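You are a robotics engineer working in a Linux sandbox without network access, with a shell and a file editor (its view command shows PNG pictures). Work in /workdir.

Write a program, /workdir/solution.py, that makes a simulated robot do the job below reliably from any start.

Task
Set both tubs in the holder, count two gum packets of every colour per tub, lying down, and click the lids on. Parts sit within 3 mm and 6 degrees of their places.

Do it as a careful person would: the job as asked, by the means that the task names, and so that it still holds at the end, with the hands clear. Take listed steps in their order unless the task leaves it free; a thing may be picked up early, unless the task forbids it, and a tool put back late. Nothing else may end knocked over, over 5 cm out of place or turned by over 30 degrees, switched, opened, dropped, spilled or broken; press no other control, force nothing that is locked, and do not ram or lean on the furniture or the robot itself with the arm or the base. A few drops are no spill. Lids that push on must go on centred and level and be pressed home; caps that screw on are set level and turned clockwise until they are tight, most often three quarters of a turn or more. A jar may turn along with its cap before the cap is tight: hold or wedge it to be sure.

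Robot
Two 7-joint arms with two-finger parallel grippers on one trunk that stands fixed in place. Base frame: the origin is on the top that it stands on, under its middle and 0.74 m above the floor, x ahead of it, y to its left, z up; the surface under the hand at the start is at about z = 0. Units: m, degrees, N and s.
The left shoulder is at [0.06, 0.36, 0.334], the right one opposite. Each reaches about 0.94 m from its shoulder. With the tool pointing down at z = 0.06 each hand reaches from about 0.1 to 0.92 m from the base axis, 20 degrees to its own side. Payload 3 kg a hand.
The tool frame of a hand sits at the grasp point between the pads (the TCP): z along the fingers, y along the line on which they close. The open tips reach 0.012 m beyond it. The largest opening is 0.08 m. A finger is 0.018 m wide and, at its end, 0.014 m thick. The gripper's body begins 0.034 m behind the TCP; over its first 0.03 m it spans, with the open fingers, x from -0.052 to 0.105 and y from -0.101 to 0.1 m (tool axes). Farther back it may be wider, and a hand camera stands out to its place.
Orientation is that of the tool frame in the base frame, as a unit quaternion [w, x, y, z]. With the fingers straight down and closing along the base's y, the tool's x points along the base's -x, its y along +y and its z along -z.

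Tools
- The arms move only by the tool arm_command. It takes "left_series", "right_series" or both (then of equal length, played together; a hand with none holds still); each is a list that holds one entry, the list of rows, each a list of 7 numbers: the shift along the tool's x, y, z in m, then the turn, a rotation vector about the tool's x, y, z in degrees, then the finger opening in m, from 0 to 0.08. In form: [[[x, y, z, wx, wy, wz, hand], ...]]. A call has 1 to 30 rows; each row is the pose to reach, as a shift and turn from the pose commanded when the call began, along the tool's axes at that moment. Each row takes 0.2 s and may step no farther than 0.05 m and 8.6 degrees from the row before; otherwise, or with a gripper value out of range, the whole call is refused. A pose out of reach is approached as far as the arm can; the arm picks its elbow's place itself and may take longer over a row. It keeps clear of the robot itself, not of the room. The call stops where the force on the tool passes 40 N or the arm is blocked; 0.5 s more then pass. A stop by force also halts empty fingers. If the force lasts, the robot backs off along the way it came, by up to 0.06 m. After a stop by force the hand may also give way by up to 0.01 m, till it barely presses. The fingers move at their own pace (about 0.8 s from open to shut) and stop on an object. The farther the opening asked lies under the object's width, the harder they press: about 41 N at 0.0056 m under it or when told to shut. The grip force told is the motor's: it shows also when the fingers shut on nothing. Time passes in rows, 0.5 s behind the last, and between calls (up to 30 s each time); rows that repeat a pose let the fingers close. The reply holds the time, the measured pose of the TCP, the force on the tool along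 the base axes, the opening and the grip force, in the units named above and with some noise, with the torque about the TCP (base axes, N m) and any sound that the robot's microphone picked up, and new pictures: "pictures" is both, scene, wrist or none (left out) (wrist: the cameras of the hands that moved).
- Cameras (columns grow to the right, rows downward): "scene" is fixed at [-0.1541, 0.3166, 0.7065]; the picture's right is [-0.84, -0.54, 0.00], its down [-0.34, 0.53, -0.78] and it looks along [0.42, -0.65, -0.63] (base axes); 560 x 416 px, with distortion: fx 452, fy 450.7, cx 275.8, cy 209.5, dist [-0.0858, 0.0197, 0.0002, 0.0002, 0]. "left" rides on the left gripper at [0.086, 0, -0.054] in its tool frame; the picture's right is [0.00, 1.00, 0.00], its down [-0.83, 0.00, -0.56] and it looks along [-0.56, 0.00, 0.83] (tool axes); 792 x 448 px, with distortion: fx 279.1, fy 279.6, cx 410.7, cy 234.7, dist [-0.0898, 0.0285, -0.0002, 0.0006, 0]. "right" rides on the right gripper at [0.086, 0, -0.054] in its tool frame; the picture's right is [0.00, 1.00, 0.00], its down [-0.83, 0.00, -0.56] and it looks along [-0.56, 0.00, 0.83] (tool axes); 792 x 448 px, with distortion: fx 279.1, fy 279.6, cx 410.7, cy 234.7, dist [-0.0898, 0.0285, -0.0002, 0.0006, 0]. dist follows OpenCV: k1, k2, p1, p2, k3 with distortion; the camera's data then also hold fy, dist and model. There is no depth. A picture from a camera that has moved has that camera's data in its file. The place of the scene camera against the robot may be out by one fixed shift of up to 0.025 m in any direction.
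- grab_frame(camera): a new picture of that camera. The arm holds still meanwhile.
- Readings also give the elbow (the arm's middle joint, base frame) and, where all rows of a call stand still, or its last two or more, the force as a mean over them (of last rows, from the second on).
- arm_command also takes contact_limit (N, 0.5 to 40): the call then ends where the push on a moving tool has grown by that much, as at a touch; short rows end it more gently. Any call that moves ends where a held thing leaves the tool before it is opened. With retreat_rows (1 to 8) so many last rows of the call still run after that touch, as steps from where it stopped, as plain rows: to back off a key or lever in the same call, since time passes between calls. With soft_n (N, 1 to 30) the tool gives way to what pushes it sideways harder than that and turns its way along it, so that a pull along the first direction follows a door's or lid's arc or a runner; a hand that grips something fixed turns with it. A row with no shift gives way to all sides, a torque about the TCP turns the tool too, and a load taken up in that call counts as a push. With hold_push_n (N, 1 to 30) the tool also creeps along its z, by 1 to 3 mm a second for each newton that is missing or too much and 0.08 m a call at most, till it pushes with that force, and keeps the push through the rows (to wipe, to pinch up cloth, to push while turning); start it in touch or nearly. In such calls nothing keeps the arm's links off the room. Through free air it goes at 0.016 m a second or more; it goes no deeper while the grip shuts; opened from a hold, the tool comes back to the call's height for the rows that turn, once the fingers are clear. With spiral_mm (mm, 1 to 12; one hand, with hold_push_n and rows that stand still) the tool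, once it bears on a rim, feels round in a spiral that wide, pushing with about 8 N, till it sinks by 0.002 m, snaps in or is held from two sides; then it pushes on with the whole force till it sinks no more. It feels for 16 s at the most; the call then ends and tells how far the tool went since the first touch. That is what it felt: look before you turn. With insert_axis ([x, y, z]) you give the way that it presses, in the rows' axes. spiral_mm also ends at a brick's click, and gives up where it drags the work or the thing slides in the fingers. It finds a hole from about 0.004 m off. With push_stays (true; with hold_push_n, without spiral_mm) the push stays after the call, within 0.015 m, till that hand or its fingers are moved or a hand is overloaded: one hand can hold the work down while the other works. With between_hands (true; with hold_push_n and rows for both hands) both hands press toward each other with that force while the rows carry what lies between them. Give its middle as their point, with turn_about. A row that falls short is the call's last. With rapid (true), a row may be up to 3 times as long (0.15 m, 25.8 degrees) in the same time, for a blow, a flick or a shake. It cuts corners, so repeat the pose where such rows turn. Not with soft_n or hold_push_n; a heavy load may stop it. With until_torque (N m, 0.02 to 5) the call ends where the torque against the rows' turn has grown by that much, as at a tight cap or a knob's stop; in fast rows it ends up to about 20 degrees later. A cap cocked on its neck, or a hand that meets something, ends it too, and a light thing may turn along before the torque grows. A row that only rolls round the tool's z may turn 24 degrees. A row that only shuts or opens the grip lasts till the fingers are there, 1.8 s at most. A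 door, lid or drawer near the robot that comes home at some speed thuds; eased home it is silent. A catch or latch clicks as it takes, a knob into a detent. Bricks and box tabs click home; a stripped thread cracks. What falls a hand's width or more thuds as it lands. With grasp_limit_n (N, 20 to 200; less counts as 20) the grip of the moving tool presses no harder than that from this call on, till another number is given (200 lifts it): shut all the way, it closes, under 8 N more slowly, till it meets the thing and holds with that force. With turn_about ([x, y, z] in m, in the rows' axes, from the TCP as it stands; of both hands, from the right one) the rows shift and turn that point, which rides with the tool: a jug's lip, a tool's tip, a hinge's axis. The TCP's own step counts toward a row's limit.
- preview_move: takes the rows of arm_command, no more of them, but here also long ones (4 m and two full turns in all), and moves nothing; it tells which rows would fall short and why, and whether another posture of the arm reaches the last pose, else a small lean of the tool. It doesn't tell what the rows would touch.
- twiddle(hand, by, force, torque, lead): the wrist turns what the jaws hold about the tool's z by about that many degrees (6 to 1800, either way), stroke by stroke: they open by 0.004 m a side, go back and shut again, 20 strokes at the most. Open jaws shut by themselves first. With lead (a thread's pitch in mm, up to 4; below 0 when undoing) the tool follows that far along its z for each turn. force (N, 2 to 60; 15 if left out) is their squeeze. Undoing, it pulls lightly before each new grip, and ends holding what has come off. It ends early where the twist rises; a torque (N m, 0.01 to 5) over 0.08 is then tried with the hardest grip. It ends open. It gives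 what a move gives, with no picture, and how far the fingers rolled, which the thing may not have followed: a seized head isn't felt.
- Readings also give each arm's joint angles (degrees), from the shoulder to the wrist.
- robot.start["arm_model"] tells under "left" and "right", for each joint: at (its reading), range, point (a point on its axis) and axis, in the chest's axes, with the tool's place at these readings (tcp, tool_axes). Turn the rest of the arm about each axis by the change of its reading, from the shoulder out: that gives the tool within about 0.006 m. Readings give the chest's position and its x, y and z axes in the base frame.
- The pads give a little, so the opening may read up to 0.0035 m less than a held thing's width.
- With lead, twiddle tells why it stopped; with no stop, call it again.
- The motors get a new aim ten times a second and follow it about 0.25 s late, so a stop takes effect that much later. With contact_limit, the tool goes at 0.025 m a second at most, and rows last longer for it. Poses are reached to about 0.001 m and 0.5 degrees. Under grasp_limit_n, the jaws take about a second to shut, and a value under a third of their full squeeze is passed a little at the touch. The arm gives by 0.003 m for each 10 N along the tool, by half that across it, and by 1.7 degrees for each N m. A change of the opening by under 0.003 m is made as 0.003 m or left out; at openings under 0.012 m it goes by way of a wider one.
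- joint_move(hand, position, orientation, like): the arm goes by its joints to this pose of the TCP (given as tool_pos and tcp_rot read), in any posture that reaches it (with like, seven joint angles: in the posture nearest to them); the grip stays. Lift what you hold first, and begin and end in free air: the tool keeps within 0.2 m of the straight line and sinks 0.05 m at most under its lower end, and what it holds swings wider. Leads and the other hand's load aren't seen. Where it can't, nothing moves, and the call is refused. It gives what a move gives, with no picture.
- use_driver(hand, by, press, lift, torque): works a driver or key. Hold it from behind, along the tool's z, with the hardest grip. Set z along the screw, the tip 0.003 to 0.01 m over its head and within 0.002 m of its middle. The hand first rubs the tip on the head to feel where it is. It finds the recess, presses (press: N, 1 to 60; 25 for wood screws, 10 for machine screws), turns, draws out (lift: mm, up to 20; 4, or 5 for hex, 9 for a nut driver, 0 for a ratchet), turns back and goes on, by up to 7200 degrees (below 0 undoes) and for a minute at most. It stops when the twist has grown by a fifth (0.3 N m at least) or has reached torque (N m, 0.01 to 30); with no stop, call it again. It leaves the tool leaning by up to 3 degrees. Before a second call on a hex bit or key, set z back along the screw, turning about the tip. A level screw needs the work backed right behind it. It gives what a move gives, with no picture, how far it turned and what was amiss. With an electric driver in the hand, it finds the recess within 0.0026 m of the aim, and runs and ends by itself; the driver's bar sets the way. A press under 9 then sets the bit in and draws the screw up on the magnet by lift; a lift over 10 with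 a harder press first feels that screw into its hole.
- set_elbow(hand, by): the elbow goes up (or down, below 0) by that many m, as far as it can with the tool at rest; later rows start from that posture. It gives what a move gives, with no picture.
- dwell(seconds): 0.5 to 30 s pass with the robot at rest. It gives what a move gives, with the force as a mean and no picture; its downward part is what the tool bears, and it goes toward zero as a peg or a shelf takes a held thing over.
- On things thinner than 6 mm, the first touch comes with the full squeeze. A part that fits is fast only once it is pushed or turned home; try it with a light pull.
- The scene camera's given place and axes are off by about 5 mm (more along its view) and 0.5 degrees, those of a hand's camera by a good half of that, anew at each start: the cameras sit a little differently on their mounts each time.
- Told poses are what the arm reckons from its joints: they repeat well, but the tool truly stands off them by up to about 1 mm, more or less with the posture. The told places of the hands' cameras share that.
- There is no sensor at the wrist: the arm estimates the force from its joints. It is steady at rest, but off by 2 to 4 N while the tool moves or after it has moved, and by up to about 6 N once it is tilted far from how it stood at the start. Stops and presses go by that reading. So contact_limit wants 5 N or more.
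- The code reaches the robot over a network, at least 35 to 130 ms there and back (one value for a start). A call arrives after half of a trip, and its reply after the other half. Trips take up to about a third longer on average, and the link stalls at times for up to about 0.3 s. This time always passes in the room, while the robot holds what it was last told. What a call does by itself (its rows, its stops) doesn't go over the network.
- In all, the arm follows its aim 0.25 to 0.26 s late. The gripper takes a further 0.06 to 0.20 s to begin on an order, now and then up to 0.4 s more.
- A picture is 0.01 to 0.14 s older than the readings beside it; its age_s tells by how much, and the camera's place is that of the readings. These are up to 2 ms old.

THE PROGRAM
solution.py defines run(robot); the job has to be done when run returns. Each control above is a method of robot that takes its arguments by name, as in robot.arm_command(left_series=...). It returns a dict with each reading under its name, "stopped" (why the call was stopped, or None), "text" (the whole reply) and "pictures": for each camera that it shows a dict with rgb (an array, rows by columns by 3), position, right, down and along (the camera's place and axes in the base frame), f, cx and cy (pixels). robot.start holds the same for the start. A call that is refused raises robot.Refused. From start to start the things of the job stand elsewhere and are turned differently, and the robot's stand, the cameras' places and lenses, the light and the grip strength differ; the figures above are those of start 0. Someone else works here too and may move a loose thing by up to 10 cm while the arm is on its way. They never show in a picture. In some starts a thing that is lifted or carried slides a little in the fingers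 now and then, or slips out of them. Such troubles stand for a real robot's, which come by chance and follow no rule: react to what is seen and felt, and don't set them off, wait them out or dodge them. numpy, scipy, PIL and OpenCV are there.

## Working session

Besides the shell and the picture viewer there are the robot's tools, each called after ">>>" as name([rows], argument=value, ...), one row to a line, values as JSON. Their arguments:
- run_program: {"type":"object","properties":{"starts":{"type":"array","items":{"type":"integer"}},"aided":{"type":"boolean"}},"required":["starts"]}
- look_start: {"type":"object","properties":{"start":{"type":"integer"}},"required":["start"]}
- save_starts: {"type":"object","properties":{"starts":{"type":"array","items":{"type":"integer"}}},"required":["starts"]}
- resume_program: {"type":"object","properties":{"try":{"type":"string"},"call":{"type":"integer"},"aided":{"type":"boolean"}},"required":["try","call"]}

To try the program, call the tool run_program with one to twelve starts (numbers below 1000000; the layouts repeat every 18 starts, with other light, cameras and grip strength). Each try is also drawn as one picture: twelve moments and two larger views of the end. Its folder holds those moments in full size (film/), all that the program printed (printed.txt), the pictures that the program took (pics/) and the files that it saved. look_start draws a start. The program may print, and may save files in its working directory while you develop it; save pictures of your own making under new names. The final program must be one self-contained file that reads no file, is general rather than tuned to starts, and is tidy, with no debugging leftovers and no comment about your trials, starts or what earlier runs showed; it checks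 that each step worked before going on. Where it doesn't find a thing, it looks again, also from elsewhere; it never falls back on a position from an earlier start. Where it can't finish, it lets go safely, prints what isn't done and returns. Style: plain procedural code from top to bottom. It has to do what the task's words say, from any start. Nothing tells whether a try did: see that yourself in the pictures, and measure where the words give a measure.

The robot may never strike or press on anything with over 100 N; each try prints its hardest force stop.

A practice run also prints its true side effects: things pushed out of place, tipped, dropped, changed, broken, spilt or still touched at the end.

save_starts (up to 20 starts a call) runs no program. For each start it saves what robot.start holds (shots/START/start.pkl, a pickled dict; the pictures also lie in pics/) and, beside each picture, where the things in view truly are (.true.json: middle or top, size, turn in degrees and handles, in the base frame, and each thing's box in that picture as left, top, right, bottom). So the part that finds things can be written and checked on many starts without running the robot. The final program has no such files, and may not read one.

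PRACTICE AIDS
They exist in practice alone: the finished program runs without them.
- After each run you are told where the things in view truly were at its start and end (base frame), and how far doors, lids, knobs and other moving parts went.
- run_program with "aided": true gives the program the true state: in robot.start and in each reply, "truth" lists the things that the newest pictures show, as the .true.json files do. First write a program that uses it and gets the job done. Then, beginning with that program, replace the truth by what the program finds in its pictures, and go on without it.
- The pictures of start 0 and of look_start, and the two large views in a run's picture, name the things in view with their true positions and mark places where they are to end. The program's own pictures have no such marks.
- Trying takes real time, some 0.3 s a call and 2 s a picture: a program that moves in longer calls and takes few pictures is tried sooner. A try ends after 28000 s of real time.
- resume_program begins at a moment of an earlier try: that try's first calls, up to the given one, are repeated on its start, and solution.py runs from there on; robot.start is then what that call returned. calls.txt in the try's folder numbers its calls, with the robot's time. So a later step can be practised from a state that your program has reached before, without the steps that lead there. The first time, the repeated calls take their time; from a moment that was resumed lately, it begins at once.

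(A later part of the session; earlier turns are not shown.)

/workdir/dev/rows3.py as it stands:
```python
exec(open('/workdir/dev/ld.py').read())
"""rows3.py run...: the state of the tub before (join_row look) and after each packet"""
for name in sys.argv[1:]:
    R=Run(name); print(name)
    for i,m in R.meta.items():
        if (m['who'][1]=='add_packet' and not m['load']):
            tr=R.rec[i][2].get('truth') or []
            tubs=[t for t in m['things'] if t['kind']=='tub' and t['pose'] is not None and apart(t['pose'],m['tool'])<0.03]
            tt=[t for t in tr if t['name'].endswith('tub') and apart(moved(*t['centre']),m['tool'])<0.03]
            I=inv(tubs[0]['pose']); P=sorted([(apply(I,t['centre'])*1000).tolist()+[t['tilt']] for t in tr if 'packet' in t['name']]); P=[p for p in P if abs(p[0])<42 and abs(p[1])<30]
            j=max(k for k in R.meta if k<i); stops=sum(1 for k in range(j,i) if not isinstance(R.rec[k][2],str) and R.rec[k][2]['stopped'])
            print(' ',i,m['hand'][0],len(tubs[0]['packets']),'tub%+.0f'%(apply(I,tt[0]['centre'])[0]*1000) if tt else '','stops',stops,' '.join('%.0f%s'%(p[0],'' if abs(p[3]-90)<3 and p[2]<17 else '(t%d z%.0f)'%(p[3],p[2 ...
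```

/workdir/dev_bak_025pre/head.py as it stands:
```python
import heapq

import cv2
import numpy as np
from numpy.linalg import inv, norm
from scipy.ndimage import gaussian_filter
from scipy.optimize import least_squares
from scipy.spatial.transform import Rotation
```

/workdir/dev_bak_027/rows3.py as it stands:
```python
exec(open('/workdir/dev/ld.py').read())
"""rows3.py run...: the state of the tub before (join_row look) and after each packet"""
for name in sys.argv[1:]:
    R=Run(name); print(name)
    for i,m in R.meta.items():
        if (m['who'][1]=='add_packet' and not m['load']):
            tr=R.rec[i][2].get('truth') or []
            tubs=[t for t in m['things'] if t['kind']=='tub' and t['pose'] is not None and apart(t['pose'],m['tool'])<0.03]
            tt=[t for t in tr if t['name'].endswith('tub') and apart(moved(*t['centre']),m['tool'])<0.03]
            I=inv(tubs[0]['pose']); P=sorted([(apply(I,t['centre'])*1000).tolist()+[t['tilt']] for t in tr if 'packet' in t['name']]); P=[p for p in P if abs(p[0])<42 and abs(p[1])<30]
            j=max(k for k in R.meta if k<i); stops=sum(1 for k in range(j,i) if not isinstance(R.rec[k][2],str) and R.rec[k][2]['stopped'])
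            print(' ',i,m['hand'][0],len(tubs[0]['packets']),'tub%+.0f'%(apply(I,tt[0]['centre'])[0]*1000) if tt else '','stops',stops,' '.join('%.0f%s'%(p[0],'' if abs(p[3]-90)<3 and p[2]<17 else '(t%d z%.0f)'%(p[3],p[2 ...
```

```bash
cd /workdir; python3 dev/rows3.py 026_start240 026_start243 026_start244 026_start245 026_start260 024_start222 2>&1 | cut -c1-110 | awk '{print}' | head -110
```

```text
026_start240
  118 r 1 tub-0 stops 0 4
  138 r 2 tub+1 stops 0 7 18
  164 l 3 tub+1 stops 0 6 18 26
  185 l 4 tub-0 stops 0 14 23 31
  206 l 5 tub-1 stops 0 -6 13 23 31
  226 l 6 tub-1 stops 0 -16 -5 13 23 31
  254 r 7 tub+1 stops 1 -23 -15 6 15 24 32
  280 l 8 tub-0 stops 0 -24 -16 -6 5 14 24 32
  302 r 1 tub-0 stops 0 8
  334 r 2 tub-0 stops 0 4 16
  354 r 3 tub+1 stops 0 6 17 25
  381 l 4 tub-1 stops 0 -6 12 22 30
  402 l 5 tub-1 stops 0 -16 -4 12 22 30
  446 r 6 tub-1 stops 8 -18 3 14 22 30
  502 l 7 tub-1 stops 7 -18 -2(t90 z36) 1 14 23 31
  540 r 8 tub-1 stops 6 -18 -16(t0 z29) -1(t90 z36) 2 14 23 31
026_start243
  106 r 1 tub+1 stops 0 3
  131 l 2 tub+1 stops 0 7 17
  151 l 3 tub+1 stops 0 5 17 25
  179 r 4 tub-1 stops 0 9 19 29
  216 r 5 tub-1 stops 7 10(t180 z29) 11 20 30
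  242 r 6 tub-1 stops 2 -7 6 14 22 30
  276 r 7 tub-1 stops 6 -9 6(t180 z29) 7 15 23 31
  313 r 8 tub+1 stops 7 -24 -8 7(t180 z29) 9 17 25 33
  335 l 1 tub+1 stops 0 5
  358 r 2 tub+1 stops 0 5 16
  378 r 3 tub+1 stops 0 7 18 26
  399 r 4 tub-1 stops 0 15 23 31
  433 r 5 tub-1 stops 0 -4 15 23 31
  453 r 6 tub-1 stops 0 -16 -6 15 23 31
  479 l 7 tub+1 stops 0 -22 -14 9 17 25 33
  499 l 8 tub-0 stops 0 -22 -14 -5 8 16 24 32
026_start244
  113 l 1 tub+1 stops 0 4
  141 l 2 tub+1 stops 2 8 18
  161 l 3 tub+1 stops 0 6 17 25
  182 l 4 tub-1 stops 0 -6 15 23 31
  202 l 5 tub-1 stops 0 -15 15 23 31
  222 l 6 tub-1 stops 0 -24 -5 15 23 31
  243 l 7 tub+1 stops 0 -31 -14 8 17 25 33
  262 l 8 tub+1 stops 0 -31 -14 -4 8 16 25 33
  293 l 1 tub-1 stops 0 6
  315 l 2 tub+1 stops 0 8 20
  335 l 3 tub+1 stops 0 7 19 27
  362 r 4 tub-1 stops 0 12 21 30
  382 r 5 tub-1 stops 0 -5 12 21 30
  407 l 6 tub-1 stops 0 -15 -5 12 21 30
  447 l 7 tub-1 stops 8 -16 -8 6(t154 z28) 13 21 30
  470 l 8 tub+1 stops 0 -23 -15 -7 8 17 25 33
026_start245
  171 l 1 tub+1 stops 0 5
  191 l 2 tub+1 stops 0 6 18
  211 l 3 tub+1 stops 0 5 16 24
  238 r 4 tub-1 stops 0 11 22 30
  260 r 5 tub-1 stops 0 11 22 30
  300 r 6 tub-1 stops 8 -5(t90 z35) 12 22 30
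  340 r 7 tub-1 stops 8 -14(t90 z36) 6(t150 z28) 13 22 30
  377 r 8 tub-1 stops 7 -16(t90 z36) -4(t90 z36) 0 15 23 31
  400 l 1 tub+0 stops 0 7
  422 l 2 tub+0 stops 0 5 16
  442 l 3 tub+1 stops 0 7 18 26
  471 r 4 tub-1 stops 0 -8 12 22 30
  493 r 5 tub-1 stops 0 -18 -6 12 22 30
  519 l 6 tub-1 stops 0 -24 -16 -6 12 22 31
  545 r 7 tub+1 stops 0 -31 -23 -15 7 15 24 33
  568 l 8 tub-1 stops 0 -32 -24 -16 -7 5 13 23 31
026_start260
  112 r 1 tub-0 stops 0 4
  132 r 2 tub-0 stops 0 6 17
  158 l 3 tub-0 stops 0 5 16 24
  179 l 4 tub-0 stops 0 -8 8 23 31
  213 l 5 tub-1 stops 4 -16 -5 12 22 31
  253 l 6 tub-1 stops 8 -16 -8 7(t153 z27) 15 23 31
  275 l 7 tub+1 stops 0 -24 -16 -5 9 17 25 33
  312 l 8 tub+1 stops 7 -26 -18 -10 -1 9 17 25 33
  333 r 1 tub-1 stops 0 9
  353 r 2 tub+1 stops 0 7 18
  373 r 3 tub+1 stops 0 6 17 25
  394 r 4 tub-1 stops 0 -7 14 23 31
  436 r 5 tub-1 stops 0 -16 -4 14 23 31
  456 r 6 tub-1 stops 0 -24 -16 -5 14 23 31
  477 r 7 tub+1 stops 0 -30 -21 -13 7 16 24 33
  496 r 8 tub-0 stops 0 -31 -22 -14 -5 6 15 23 32
024_start222
  126 r 1 tub+1 stops 0 4
  146 r 2 tub+1 stops 0 6 17
  172 l 3 tub+1 stops 0 6 17 25
  193 l 4 tub-1 stops 0 14 22 30
  213 l 5 tub-1 stops 0 -6 14 22 30
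  233 l 6 tub-1 stops 0 -17 -6 14 22 30
  258 r 7 tub+1 stops 0 -22 -14 7 16 24 32
  284 l 8 tub-1 stops 0 -24 -16 -8 5 14 22 30
  306 r 1 tub+1 stops 0 4
  338 r 2 tub+1 stops 0 6 17
  358 r 3 tub+1 stops 0 5 16 24
  385 l 4 tub-0 stops 0 -7 15 23 31
  405 l 5 tub-1 stops 0 -18 -7 14 22 30
  429 r 6 tub-1 stops 0 -23 -15 -4 14 22 30
  485 l 7 tub-1 stops 7 -23 -7 -3(t90 z35) 15 23 31
  525 r 8 tub-1 stops 7 -24 -11(t90 z36) -8 5 15 23 31
```

```bash
cd /workdir; ls; wc -l dev/*.py; cat dev/build.sh; grep -n "RELEASES" dev/*.py
```

```text
cache
dev
dev_bak_014
dev_bak_016
dev_bak_018
dev_bak_021
dev_bak_022
dev_bak_023
dev_bak_024
dev_bak_025pre
dev_bak_027
pics
runs
shots
solution.py
start0
v
    28 dev/bench.py
    94 dev/debug.py
    20 dev/drop.py
    26 dev/drop2.py
    19 dev/drop3.py
     5 dev/ed.py
    43 dev/exp1.py
    69 dev/exp2.py
    91 dev/exp3.py
    71 dev/exp4.py
    31 dev/exp5.py
    39 dev/exp6.py
    32 dev/exp7.py
    45 dev/exp_base.py
   193 dev/geo.py
     9 dev/head.py
   717 dev/job.py
    69 dev/kin.py
    50 dev/kin1.py
     8 dev/lay.py
    55 dev/ld.py
    21 dev/mkcache.py
     8 dev/mkcache2.py
    30 dev/mkq.py
    15 dev/mont.py
   480 dev/plan.py
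    46 dev/probe1.py
    14 dev/rows.py
    14 dev/rows2.py
    12 dev/rows3.py
    18 dev/rows4.py
    13 dev/sb.py
   370 dev/see.py
    69 dev/see0.py
    21 dev/t1.py
    23 dev/t10.py
    12 dev/t11.py
    18 dev/t12.py
    16 dev/t13.py
    14 dev/t14.py
    24 dev/t15.py
    18 dev/t16.py
    15 dev/t17.py
    16 dev/t18.py
    15 dev/t19.py
    30 dev/t2.py
     8 dev/t20.py
    21 dev/t21.py
    10 dev/t22.py
    25 dev/t23.py
    18 dev/t24.py
    13 dev/t25.py
    10 dev/t26.py
    12 dev/t27.py
    15 dev/t28.py
     5 dev/t29.py
    11 dev/t3.py
    46 dev/t30.py
    47 dev/t31.py
    15 dev/t32.py
    11 dev/t33.py
    18 dev/t34.py
    32 dev/t35.py
    25 dev/t36.py
    15 dev/t37.py
    15 dev/t38.py
     9 dev/t39.py
    29 dev/t4.py
    11 dev/t40.py
    13 dev/t41.py
     9 dev/t42.py
    12 dev/t43.py
    10 dev/t44.py
    13 dev/t45.py
    38 dev/t46.py
    18 dev/t47.py
    26 dev/t48.py
    15 dev/t49.py
    18 dev/t5.py
     4 dev/t50.py
    14 dev/t51.py
    24 dev/t52.py
    17 dev/t53.py
    17 dev/t54.py
     7 dev/t55.py
    15 dev/t56.py
    12 dev/t57.py
    20 dev/t58.py
    14 dev/t59.py
    23 dev/t6.py
    12 dev/t60.py
    14 dev/t61.py
    30 dev/t7.py
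     7 dev/t70.py
    19 dev/t71.py
    20 dev/t72.py
     6 dev/t73.py
    14 dev/t74.py
    10 dev/t75.py
     7 dev/t8.py
    31 dev/t9.py
    15 dev/t_col.py
    27 dev/t_col2.py
    37 dev/t_dims.py
    51 dev/t_dims2.py
    36 dev/t_dims3.py
    12 dev/t_kin.py
    20 dev/t_pad.py
    48 dev/t_pad2.py
    13 dev/tubtrace.py
    49 dev/u.py
    24 dev/unused.py
  4308 total
#!/bin/bash
cd /workdir; cat dev/head.py dev/geo.py dev/kin1.py dev/see.py dev/plan.py dev/job.py > solution.py
[ "$1" = final ] || cat dev/debug.py >> solution.py
python3 -c "import ast;ast.parse(open('solution.py').read())" && wc solution.py
dev/geo.py:132:RELEASES = (-2.5, 0, 0, 0, 0, 0, 2, 2)
dev/job.py:563:        glide(hand, aside(side) @ tool, aside(side, 0, RELEASES[tub["row"]]) @ tool, step=0.003, rest=1, contact_limit=12)
```

```bash
cd /workdir; sed -n 1,193p dev/geo.py; cat dev/head.py
```

```text
# ---------------------------------------------------------------- poses and shapes

def frame(axis="z", degrees=0.0, shift=(0, 0, 0)):
    angle = np.radians(np.asarray(degrees, float))
    pose = np.zeros(angle.shape + (4, 4)) + np.eye(4)
    i, j = {"x": (1, 2), "y": (2, 0), "z": (0, 1)}[axis]
    pose[..., i, i] = pose[..., j, j] = np.cos(angle)
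    pose[..., j, i] = np.sin(angle)
    pose[..., i, j] = -np.sin(angle)
    pose[..., :3, 3] = shift
    return pose


def moved(x=0.0, y=0.0, z=0.0):
    return frame(shift=(x, y, z))


def down(z, turn=0.0, pitch=0.0, roll=0.0, x=0.0, y=0.0):
    """A tool pose with the fingers pointing down, or leaning from there by pitch and roll."""
    return frame("z", turn, (x, y, z)) @ frame("y", 180 + pitch) @ frame("x", roll)


def apply(pose, points):
    return np.asarray(points) @ pose[:3, :3].T + pose[:3, 3]


def nudge(change):
    """A change of pose, given as a shift in mm and a rotation vector in degrees."""
    pose = moved(*np.asarray(change[:3]) / 1000)
    pose[:3, :3] = cv2.Rodrigues(np.radians(np.asarray(change[3:], float)))[0]
    return pose


def difference(start, end):
    """The nudge that leads from one pose to the other."""
    change = inv(start) @ end
    return np.r_[change[:3, 3] * 1000, Rotation.from_matrix(change[:3, :3]).as_rotvec(degrees=True)]


def between(start, end, count):
    return [start @ nudge(difference(start, end) * k / count) for k in range(1, count + 1)]


def apart(a, b):
    return float(np.linalg.norm((a - b)[:2, 3]))


def levelled(pose, z=0.0):
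    return frame("z", np.degrees(np.arctan2(pose[1, 0], pose[0, 0])), (*pose[:2, 3], z))


def tipped(pose):
    return pose[2, 2] < 0.7


def turned_like(pose, other):
    """All the things look the same after half a turn: the one of the two poses that is nearer to the other."""
    return pose if pose[:3, 0] @ other[:3, 0] >= 0 else pose @ frame("z", 180)


def block(length, width, low, high, corner=0.0):
    turn = np.radians((0, 30, 60, 90) if corner else (0,))
    arc = np.c_[length / 2 - corner + corner * np.cos(turn), width / 2 - corner + corner * np.sin(turn)]
    return np.array([(x * i, y * j, z) for x, y in arc for i in (1, -1) for j in (1, -1) for z in {low, high}])


def corners(box):
    pose, half = box
    return apply(pose, block(2 * half[0], 2 * half[1], -half[2], half[2]))


# ---------------------------------------------------------------- the robot's build

HANDS = ("right", "left")
OTHER = {"left": "right", "right": "left"}
ARM_FOOT = {"left": np.array([0.06, 0.36, 0.001]), "right": np.array([0.06, -0.36, 0.001])}
LINK_A = (0, 0, 0, 0.0825, -0.0825, 0, 0.088)
LINK_D = (0.333, 0, 0.316, 0, 0.384, 0, 0)
LINK_TWIST = (0, -90, 90, 90, -90, 90, 90)
WRIST_TO_TCP = 0.207
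JOINT_SIGN = {"left": np.array([-1, 1, -1, -1, -1, -1, -1]), "right": np.array([1, 1, 1, -1, 1, -1, 1])}
JOINT_ZERO = {"left": np.array([0, 0, 0, 0, 0, 180, -45]), "right": np.array([0, 0, 0, 0, 0, 180, 45])}
JOINT_LOW = np.array([-164, -99, -164, 6, -164, -33, -209])
JOINT_HIGH = np.array([164, 99, 164, 174, 164, 179, 119])
PARKED = np.array([-150.0, 4, 50, 130, 3, 47, -10])

# Balls that cover the robot: (link,) middle, radius. Those of the elbow and of the feet include the room that is needed round them.
ARM_BALLS = np.array([
    (1, 0, -0.06, 0, 0.065), (1, 0, -0.02, -0.07, 0.06), (1, 0, 0, -0.12, 0.06), (1, 0, 0, -0.16, 0.06),
    (2, 0, 0, 0.06, 0.065), (2, 0, -0.07, 0.03, 0.06), (2, 0, -0.15, 0, 0.06),
    (3, 0, 0, -0.08, 0.06), (3, 0.04, 0.03, -0.03, 0.06), (3, 0.0825, 0.055, 0, 0.06),
    (4, 0, 0, 0.055, 0.09), (4, -0.04, 0.04, 0.03, 0.06), (4, -0.0825, 0.09, 0, 0.06),
    (5, 0, 0, -0.23, 0.06), (5, 0, 0.04, -0.17, 0.05), (5, 0, 0.07, -0.11, 0.04), (5, 0, 0.08, -0.055, 0.045), (5, 0, 0.075, 0, 0.055),
    (6, 0, 0, 0, 0.055), (6, 0.045, 0, 0, 0.05), (6, 0.088, 0.035, 0, 0.05), (6, 0.088, -0.02, 0, 0.05), (7, 0, 0, 0.075, 0.047),
    (8, 0, -0.07, -0.09, 0.03), (8, 0, 0, -0.09, 0.03), (8, 0, 0.07, -0.09, 0.03), (8, 0.087, 0, -0.056, 0.02)])
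UPPER_ARM, FOREARM = slice(0, 7), slice(15, None)
HAND_BALLS = np.array([(x, y, -0.046, 0.012) for x in (-0.011, 0.011) for y in np.linspace(-0.09, 0.09, 15)]
                      + [(0, y, z, 0.033) for z in (-0.075, -0.115) for y in np.linspace(-0.07, 0.07, 6)]
                      + [(0.087, 0, -0.056, 0.022), (0.066, 0, -0.08, 0.016), (0.046, 0, -0.1, 0.016)])
FINGER_BALLS = np.array([(x, y, z, r) for x in (-0.003, 0.003) for y, z, r in ((0.007, 0.005, 0.007), (0.009, -0.008, 0.009), (0.013, -0.023, 0.012))])
FOOT_BALLS = np.array([(foot[0] + x, foot[1], z, r) for foot in ARM_FOOT.values() for x, z, r in (
    (0.002, 0.01, 0.104), (0.002, 0.04, 0.104), (0.002, 0.07, 0.097), (0.002, 0.1, 0.097), (0.002, 0.13, 0.079),
    (0, 0.16, 0.056), (0, 0.19, 0.056), (0, 0.22, 0.056), (-0.07, 0.05, 0.09))])
HEEL = (-0.052, 0, -0.046, 1)
PALM = np.array([(0, y, -0.04) for y in np.linspace(-0.05, 0.05, 5)])
FOOT_TOPS = np.array([(*foot[:2], 0.15) for foot in ARM_FOOT.values()])
MAST_BOXES = [(moved(0, 0.003, 0.06), np.array([0.045, 0.045, 0.06])), (moved(-0.01, 0.003, 0.13), np.array([0.088, 0.028, 0.022])),
              (frame("y", -11.7, (-0.088, 0.01, 0.55)), np.array([0.025, 0.025, 0.45]))]
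FOOT_BOXES = [(moved(foot[0] + x, foot[1], z), half) for foot in ARM_FOOT.values()
              for x, z, half in ((-0.04, 0.02, (0.113, 0.09, 0.02)), (0, 0.17, (0.06, 0.06, 0.17)))]
CAMERA = (0.086, 0, -0.054)
OPEN_PAD = np.array([(x, y, z) for x in (-9.45, 9.45) for y in (41, 48.93) for z in (-4.85, 9.1)]) / 1000
FINGER_PROFILE = ((0, 0.0105), (0.011, 0.0105), (0.027, -0.036), (0.002, -0.036), (0, -0.006))


# ---------------------------------------------------------------- the things of the job
# A thing's frame lies under its middle, with x along its length.

ROW = ("green", "green", "orange", "orange", "purple", "purple", "white", "white")
FLAT = tuple("flat " + colour for colour in ROW)
PACKETS = ROW + FLAT
POCKETS = (moved(0.052, 0, 0.008), moved(-0.052, 0, 0.008))
HOLDER_TABS = np.array([0.134, 0.012, 0.02])
SLOTS = [frame("z", 90, (x, y, 0.0085)) for x in (-0.069, -0.023, 0.023, 0.069) for y in (-0.039, 0.039)]
PACKET_LIFT = 0.013
# The order in which the packets go in, and the strokes along the tub (mm) with which each pushes the others into the row.
FILLING = [ROW[k] for k in (0, 1, 2, 7, 6, 5, 3, 4)]
STROKES = ((3.5,), (-7, 8.3), (-7, 8.3), (-7, 8.3, -8.3), (5.5, -8.3), (5.5, -8.3), (5.5, -8.3, 5.3), (-5.5,))
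# How much higher (mm) each is let go: low, so that it stays on its edge, but with the fingers clear of the rim and of the row.
RELEASES = (-2.5, 0, 0, 0, 0, 0, 2, 2)
SWING = 0.35
LID_ON_TUB = moved(z=0.0585)
CARD_FACE = np.array([(x, y, z) for x, z in ((-0.06, 0.001), (0.087, 0.266)) for y in (0.21, -0.21)])
CARD_FOOT = np.r_[CARD_FACE[:2], CARD_FACE[:2] + (0.196, 0, 0)]
PACKET = np.r_[block(0.04, 0.001, 0.001, 0.02), block(0.032, 0.005, 0.002, 0.019), block(0.025, 0.0076, 0.004, 0.017)]
LABEL = (block(0.0585, 0.0387, 0.016, 0.016), (-2, 0, 0))
MOUTH = (block(0.073, 0.053, 0.066, 0.066, 0.003), (15, 15, 0))
CLUTTER_HEIGHT = 0.16
WORK_AREA = (-0.04, 0.72, -1.05, 1.15)
# The table stands in a corner. The arms keep this side of the wall on their left, hardly farther out than they are parked.
SIDE_WALL = (moved(0, 1.29, 0.5), np.array([2, 0.3, 1]))

# look, levels, quantile, window, band: how a thing shows on a chart of the table. outlines: its shapes, each with the
# step in colour from outside to inside. top: the outline that tells its top. least, close, loose: how well it has to fit.
MODELS = {
    "card": {"size": (0.12, 0.42, 0.266), "look": "card", "levels": (0.005,), "quantile": 0.3, "band": 0.04, "least": 0.48,
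             "sides": 3, "yaws": np.arange(-12, 12.1, 2), "starts": [moved(y=y) for y in (0, 0.05, -0.05, 0.1, -0.1)],
             "reaches": (14, 8, 4, 2), "outlines": [(CARD_FACE, (-6, -6, 3))]},
    "rack": {"size": (0.188, 0.146, 0.014), "look": "wood", "levels": (0.01,), "quantile": 0.5, "band": 0.04, "least": 0.45, "close": 0.45,
             "outlines": [(np.r_[block(0.188, 0.146, 0, 0.008), block(0.188, 0.128, 0, 0.014)], (10, 10, 0))]},
    "holder": {"size": (0.212, 0.086, 0.02), "look": "wood", "levels": (0.012,), "quantile": 0.5, "band": 0.03, "least": 0.45, "close": 0.45,
               "outlines": [(block(0.212, 0.086, 0, 0.02), (10, 10, 0))]},
    "lid": {"size": (0.078, 0.058, 0.016), "look": "red", "levels": (0.014,), "quantile": 0.5, "band": 0.009, "least": 0.48, "close": 0.5, "loose": 0.7,
            "outlines": [(block(0.078, 0.058, 0.0075, 0.015, 0.005), (2, 0, 0)), LABEL], "top": LABEL},
    "tub": {"size": (0.078, 0.058, 0.066), "look": "clear", "levels": (0.005, 0.06), "quantile": 0.35, "window": 0.25, "band": 0.025, "top": MOUTH,
            "least": 0.35, "close": 0.55, "loose": 0.55, "starts": [frame(), frame("z", 90)], "reaches": (14, 8, 4, 2),
            "outlines": [(block(0.078, 0.058, 0.002, 0.066, 0.004), (-30, 0, 0), 2.5)]},
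    "floor": {"size": (0.03, 0.03), "look": "clear", "levels": (0,), "quantile": 0.5},
    "clutter": {"size": (0.03, 0.03), "look": "odd", "levels": (0.02,), "quantile": 0.3, "window": 0.4},
    **{lie + colour: {"size": size, "look": colour, "levels": levels, "quantile": 0.3, "band": 0.004,
                      "least": 0.35, "close": 0.28, "loose": 0.52, "outlines": [(shape, edge)]}
       for colour, edge in (("green", (-2, 0, 0)), ("orange", (0, 2, 0)), ("purple", (0, -2.5, 0)), ("white", (-4, -6, 0)))
       for lie, size, levels, shape in (("", (0.046, 0.008, 0.021), (0.004, 0.017), PACKET),
                                        ("flat ", (0.046, 0.021, 0.008), (0.004,), PACKET[:, [0, 2, 1]] + (0, -0.0105, 0.004)))},
}
ON_TABLE = (30, 30, 0, 0, 0, 20)
ANY_WAY = (20, 20, 20, 15, 15, 15)
SIDEWAYS = (0, 1, 0, 0, 0, 1)
ATTITUDES = [frame("z", yaw) @ frame(axis, tilt) for axis, tilts in (("x", (0, 30, 60, 90)), ("y", (30, 60, 90)))
             for tilt in tilts for yaw in range(0, 360 if tilt % 90 else 180, 30)]
# The ways in which a thing is set down, each a turn farther from standing. A lid that is let go aslant falls the right way up.
LIES = {"tub": (frame(), frame("y", 90), frame("x", 90), frame("y", 180)), "lid": (frame(), frame("y", 80), frame("y", 180))}
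SURVEYS = ((0.36, 22), (0.3, 35), (0.42, 10))
# Shifts (mm, along and across) at which a tub is tried in its pocket.
POCKET_TRIES = sorted(((along, across) for along in (0, 2.5, -2.5, 5, -5) for across in (0, 1.5, -1.5)), key=lambda mm: np.hypot(mm[0], 3 * mm[1]))
HOVER = 0.14
READY = 0.034
SLID = ("lid", "rack")
# What each kind of thing may come to lie on when it falls.
BEDS = {"lid": ("rack", "holder", "tub"), **dict.fromkeys(ROW + ("tub",), ("rack", "holder"))}
EASY, HARD = 15, 25

# What the program has found out so far.
LINK = {"clicked": False}
ARMS = {hand: {"order": 0.08, "load": None, "refused": [], "barred": [], "offset": np.eye(4)} for hand in HANDS}
MOUNT = {}
UNBENT = {}
TABLE_TONE = {}
THINGS = []
FIXED = []
TABLE = {"area": WORK_AREA, "beyond": []}
import heapq
import re

import cv2
import numpy as np
from numpy.linalg import inv, norm
from scipy.ndimage import gaussian_filter
from scipy.optimize import least_squares
from scipy.spatial.transform import Rotation
```

```bash
cd /workdir; sed -n 420,717p dev/job.py
```

```text
        return arm["offset"] @ goal["pose"] @ frame("z", way["turn"])
    raise Setback(f"the {load['thing']['kind']} can't be brought to its place")


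def set_down(hand, pose, opening):
    """Puts the load on the bare table, and sees how it has come to lie."""
    thing, hold = ARMS[hand]["load"]["thing"], ARMS[hand]["load"]["hold"]
    tool = bring_over(hand, on_table(pose, opening)) @ inv(hold)
    go(hand, moved(z=0.04) @ tool)
    lower(hand, tool, 6)
    let_go(hand, opening)
    thing.update(pose=None, near=pose)
    rise(hand)
    find_again(thing)


def shift(way):
    """Moves a thing to another place on the table."""
    thing, hand, grip = way["thing"], way["hand"], way["grip"]
    if not way["slide"]:
        take(way)
        set_down(hand, way["to"], grip["opening"])
        return
    tool = come_down(way)
    touch_down(hand, tool, 0.001 if grip["width"] else -0.0025)
    start, end, level = thing["pose"], way["to"] @ grip["tool"], ARMS[hand]["aim"]
    if grip["width"]:
        shut(hand, thing, grip)
    glide(hand, moved(z=level[2, 3] - end[2, 3]) @ end, step=0.004 if grip["width"] else 0.002, rest=1, contact_limit=20)
    glide(hand, opening=grip["opening"])
    place(thing, ARMS[hand]["tool"] @ inv(tool) @ start)
    settle(thing)
    rise(hand)
    refit(thing, [look(hand)])
    thing["slid"] = thing.get("slid", np.eye(4)) @ inv(start) @ thing["pose"]
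    if apart(thing["pose"], way["to"]) < 0.01:
        thing["failed"] = []


def unload():
    """Sets whatever the hands hold on a free place of the table."""
    for hand, arm in ARMS.items():
        if arm["load"]:
            thing, hold, opening = arm["load"]["thing"], arm["load"]["hold"], min(arm["load"]["width"] + 0.02, 0.08)
            spot = resting_place(hand, thing, hold, opening, resting_poses(thing, LIES.get(thing["kind"], [frame()]), arm["tool"]))
            if spot is None:
                raise Setback(f"there is no place for the {thing['kind']}")
            set_down(hand, spot, opening)


def fetch(kinds, goals):
    """Takes a thing of the first of these kinds that can be brought to one of the goals, first moving it if it is hard to get at."""
    for kind in dict.fromkeys(kinds):
        for _ in range(5):
            things = [thing for thing in things_of(kind) if "goal" not in thing]
            way = plan_delivery(things, goals, EASY)
            easing = None if way else next(filter(None, (plan_easing(thing, goals) for thing in things)), None)
            if not easing:
                break
            shift(easing)
        way = way or plan_delivery([thing for thing in things_of(kind) if "goal" not in thing], goals, HARD)
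        if way:
            take(way)
            return way["hand"], way["thing"], way["goal"]
    for thing in THINGS:
        thing["failed"] = []
    raise Setback(f"no {kinds[0]} can be reached")


def keep_trying(step, *details):
    """Does a step. After a setback the hands come clear and get free, what has strayed is found, and the step starts anew."""
    for attempt in range(12):
        try:
            for hand in HANDS if attempt else ():
                rise(hand, HOVER + 0.01)
            unload()
            for thing in [thing for thing in THINGS if thing["pose"] is None]:
                find_again(thing)
            step(*details)
            return True
        except Setback as setback:
            print("Setback:", setback)
    return False


# ---------------------------------------------------------------- the steps of the job

def seat_tub():
    holder, = things_of("holder")
    filled = [tub["goal"]["pocket"] for tub in things_of("tub") if "goal" in tub]
    goals = [{"pose": holder["pose"] @ POCKETS[k], "pocket": k, "touches": [holder], "opening": 0.08, "hover": 0.15} for k in (0, 1) if k not in filled]
    hand, tub, goal = fetch(["tub"], goals)
    tool = bring_over(hand, goal) @ inv(ARMS[hand]["load"]["hold"])
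    lift = 0.045
    for along, across in POCKET_TRIES:
        target = moved(*goal["pose"][:3, :2] @ (along, across) / 1000) @ tool
        go(hand, moved(z=lift) @ target, rest=2)
        height = lower(hand, target)
        if not 0.004 < height < 0.016:
            break
        lift = height + 0.008
        go(hand, moved(z=0.008) @ ARMS[hand]["aim"])
    if height > 0.004:
        raise Setback("the tub does not go into its pocket")
    let_go(hand, 0.08)
    tub.update(pose=goal["pose"], goal=goal, packets=[], row=0)
    rise(hand, 0.16)


def missing(tub):
    """The colours that the tub still lacks, in the order in which they go in."""
    colours = list(FILLING)
    for colour in tub["packets"]:
        if colour in colours:
            colours.remove(colour)
    return colours


def pass_rim(hand, above, below, shifts):
    shift = feel_down(hand, above, below, shifts)
    if shift is None:
        raise Setback("the packet does not go into the tub")
    return shift


def join_row(hand, tub, tool):
    """Lowers a packet into the tub on its long edge, and with it pushes those that are there along to make the row."""
    def aside(along=0.0, across=0.0, up=0.0):
        """A shift in mm. The hand leans as it goes along, which keeps the fingers off the rim."""
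        return middle @ frame("y", -SWING * along, np.array([along, across, up]) / 1000) @ inv(middle)

    arm, middle = ARMS[hand], ARMS[hand]["offset"] @ tub["pose"] @ moved(z=PACKET_LIFT)
    tool = aside(up=10 * norm(tool[:2, 2])) @ tool
    guess, *strokes = STROKES[tub["row"]]
    entry = clear_entry(look(hand), arm["offset"] @ tub["pose"], guess) if tub["row"] else guess
    past_rim = pass_rim(hand, aside(entry, 0, 64) @ tool, aside(entry, 0, 42) @ tool, [aside(0, mm) for mm in (0, 2.5, -2.5, 5, -5)])
    glide(hand, past_rim @ aside(entry, 0, 20) @ tool, step=0.005, rest=1, contact_limit=8)
    tool = moved(*(arm["aim"] - arm["tool"])[:2, 3]) @ past_rim @ tool
    entries = [aside(mm) for mm in entry + np.array([0, 1.5, -1.5, 3, -3, 5, -5, 8, -8]) if abs(mm) < 9.6]
    if feel_down(hand, moved(z=max(arm["aim"][2, 3] - tool[2, 3], 0.018)) @ tool, tool, entries) is not None:
        for stroke in strokes:
            glide(hand, aside(stroke) @ tool, step=0.003, contact_limit=12)
        side = np.clip(difference(middle, arm["aim"] @ inv(tool) @ middle)[0], -5.3, 5.3)
        glide(hand, aside(side) @ tool, aside(side, 0, RELEASES[tub["row"]]) @ tool, step=0.003, rest=1, contact_limit=12)
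        tub["row"] += 1


def lay_on_top(hand, tub, tool):
    """Lowers a packet that is held flat onto those that are in the tub."""
    shifts = [moved(*tub["pose"][:3, 1] * mm / 1000) for mm in (0, 3, -3, 6, -6, 9, -9)]
    past_rim = pass_rim(hand, moved(z=0.064) @ tool, moved(z=0.042) @ tool, shifts)
    glide(hand, past_rim @ moved(z=0.025) @ tool, step=0.003, rest=1, contact_limit=8)


def add_packet(tub):
    """Brings the tub the next packet that it lacks. Those that have fallen flat go in last."""
    if not missing(tub):
        return
    goal = {"pose": tub["pose"] @ frame("z", 90, (0, 0, PACKET_LIFT)), "touches": things_of("holder", "tub"), "opening": 0.012, "hover": 0.125}
    hand, packet, goal = fetch(missing(tub) + ["flat " + colour for colour in missing(tub)], [goal])
    arm, load = ARMS[hand], ARMS[hand]["load"]
    tool = bring_over(hand, goal) @ inv(load["hold"])
    (lay_on_top if packet["kind"] in FLAT else join_row)(hand, tub, tool)
    let_go(hand, load["width"] + 0.004)
    packet["near"] = arm["tool"]
    go(hand, moved(z=0.012) @ arm["aim"], moved(z=0.125 - tool[2, 3]) @ tool, step=0.02)
    if not shows_in_tub(look(hand, 0.028), arm["offset"] @ tub["pose"], colour_of(packet)):
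        raise Setback("the packet does not show in the tub")
    forget(packet)
    tub["packets"].append(colour_of(packet))


def measure_hold(hand):
    """Sees by its label how far the lid has slid and tipped between the pads; gives its pose in the hand."""
    view, hold = look(hand), ARMS[hand]["load"]["hold"]
    guesses = [view["tool"] @ hold @ nudge((x, 0, z, 0, tilt, 0)) for x in (0, 4, -4) for z in (0, -5) for tilt in (0, 7, -7)]
    pose, support = max((fit_outline([view], guess, [LABEL], (8, 0, 4, 0, 3, 0), (16, 8, 4, 2)) for guess in guesses), key=lambda fit: fit[1])
    x, _, z, _, tilt, _ = difference(view["tool"] @ hold, pose)
    return hold @ nudge((x, 0, min(z + 1, 0), 0, tilt, 0)) if support > 0.6 else hold


def press_down(hand, till_click):
    """Presses down in small steps till the push is firm, or only till the lid clicks."""
    for _ in range(8):
        if ARMS[hand]["force"][2] > 18 or till_click and LINK["clicked"]:
            break
        glide(hand, moved(z=-0.0015) @ ARMS[hand]["aim"], rest=2)


def press_lid(hand, seat):
    """Presses on the middle of a lid with the shut fingertips; tells whether it is home, by its click or by its height."""
    tips = moved(*seat[:3, 3] + (0, 0, 0.0275) - ARMS[hand]["aim"][:3, 3]) @ ARMS[hand]["aim"]
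    go(hand, moved(z=0.02) @ tips, opening=0, rest=5)
    glide(hand, moved(z=-0.004) @ tips, step=0.002, contact_limit=5)
    press_down(hand, till_click=False)
    return ARMS[hand]["tool"][2, 3] < tips[2, 3] + (0.004 if LINK["clicked"] else 0.002)


def put_lid(goals):
    """Sets a lid on a tub and pushes it in as far as the hand that holds it can."""
    hand, lid, goal = fetch(["lid"], goals)
    arm, seat = ARMS[hand], bring_over(hand, goal)
    tool = seat @ inv(measure_hold(hand))
    LINK["clicked"] = False
    for along in (0, 0.003, -0.003):
        target = moved(*seat[:3, 0] * along) @ tool
        go(hand, moved(z=0.018) @ target, rest=2)
        glide(hand, moved(z=-0.002) @ target, step=0.002, contact_limit=6)
        if arm["tool"][2, 3] < tool[2, 3] + 0.004:
            press_down(hand, till_click=True)
        if not LINK["clicked"] and arm["tool"][2, 3] > tool[2, 3] + 0.002:
            feel_round(hand, 16, 4)
        if LINK["clicked"] or arm["tool"][2, 3] < tool[2, 3] + 0.002:
            let_go(hand, 0.08)
            lid["pose"] = goal["pose"]
            go(hand, moved(z=0.04) @ tool)
            return hand, lid, goal
        go(hand, moved(z=0.014) @ arm["aim"])
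    raise Setback("the lid does not go on")


def reach_resting_lid(goals):
    """Brings a hand over a lid that lies in its seat already, if there is one."""
    for lid, goal in ((lid, goal) for lid in things_of("lid") for goal in goals if "goal" not in lid):
        change = difference(goal["pose"], turned_like(lid["pose"], goal["pose"]))
        way = norm(change[:3]) < 5 and norm(change[3:]) < 5 and plan_pick(lid, plain_grips("lid"), HARD, lambda hand, grip: 0)
        if way:
            travel(way["hand"], way["joints"])
            LINK["clicked"] = False
            return way["hand"], lid, goal
    return None


def close_tub():
    tubs = [tub for tub in things_of("tub") if not missing(tub) and not tub.get("closed")]
    goals = [{"pose": tub["pose"] @ LID_ON_TUB, "tub": tub, "touches": things_of("holder", "tub"), "opening": 0.08, "hover": 0.135} for tub in tubs]
    covered = [goal for goal in goals for lid in things_of("lid") if apart(lid["pose"], goal["pose"]) < 0.02]
    hand, lid, goal = reach_resting_lid(goals) or put_lid(covered or goals)
    home = press_lid(hand, ARMS[hand]["offset"] @ goal["pose"])
    rise(hand, 0.15)
    if not home:
        lose(lid)
    lid.update(pose=goal["pose"], goal=goal)
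    goal["tub"]["closed"] = True


def tidy_rack(rack):
    """Slides a rack back that had to be moved far."""
    for _ in range(4):
        home = rack["pose"] @ inv(rack.get("slid", np.eye(4)))
        change = difference(home, rack["pose"])
        if norm(change[:3]) < 40 and norm(change[3:]) < 24:
            return
        way = next(filter(None, (plan_shift(rack, pose, slide=True) for pose in between(rack["pose"], home, 4)[:0:-1])), None)
        if way:
            shift(way)
    raise Setback("a rack can't be slid back")


def do_job():
    """Gives what could not be done."""
    for hand, arm in ARMS.items():
        x, _, z = arm["aim"][:3, 3]
        raised = moved(z=max(0.42 - z, 0)) @ arm["aim"]
        glide(hand, raised, moved(x=min(0.48 - x, 0)) @ raised)
    FIXED[:] = [wall_at(0.6), (moved(0.6, 0, 0.14), np.array([0.35, 2, 0.14]))]
    if not keep_trying(find_everything):
        return ["the parts were not all found; nothing is packed"]
    if not (keep_trying(seat_tub) and keep_trying(seat_tub)):
        return ["a tub is not in the holder; nothing is packed"]
    for tub in things_of("tub"):
        while missing(tub) and keep_trying(add_packet, tub):
            pass
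    undone = [f"a {colour} packet is missing from a tub" for tub in things_of("tub") for colour in missing(tub)]
    undone += ["a lid is not on" for tub in things_of("tub") if missing(tub) or not keep_trying(close_tub)]
    return undone + ["a rack is out of place" for rack in things_of("rack") if not keep_trying(tidy_rack, rack)]


def come_clear(hand):
    """Opens the hand and lifts it. What it still holds is first lowered on to whatever is under it."""
    arm = ARMS[hand]
    if arm["load"]:
        THINGS[:], arm["load"] = all_but(), None
        glide(hand, moved(z=0.012 - arm["aim"][2, 3]) @ arm["aim"], step=0.005, contact_limit=6)
    let_go(hand, 0.08)
    rise(hand)


def run(robot):
    LINK["robot"] = robot
    note(robot.start)
    undone = do_job()
    keep_trying(unload)
    for hand in HANDS:
        come_clear(hand)
    for hand in HANDS:
        keep_trying(travel, hand, PARKED)
    print("Not done: " + "; ".join(undone) if undone else "Both tubs are filled and closed.")
```

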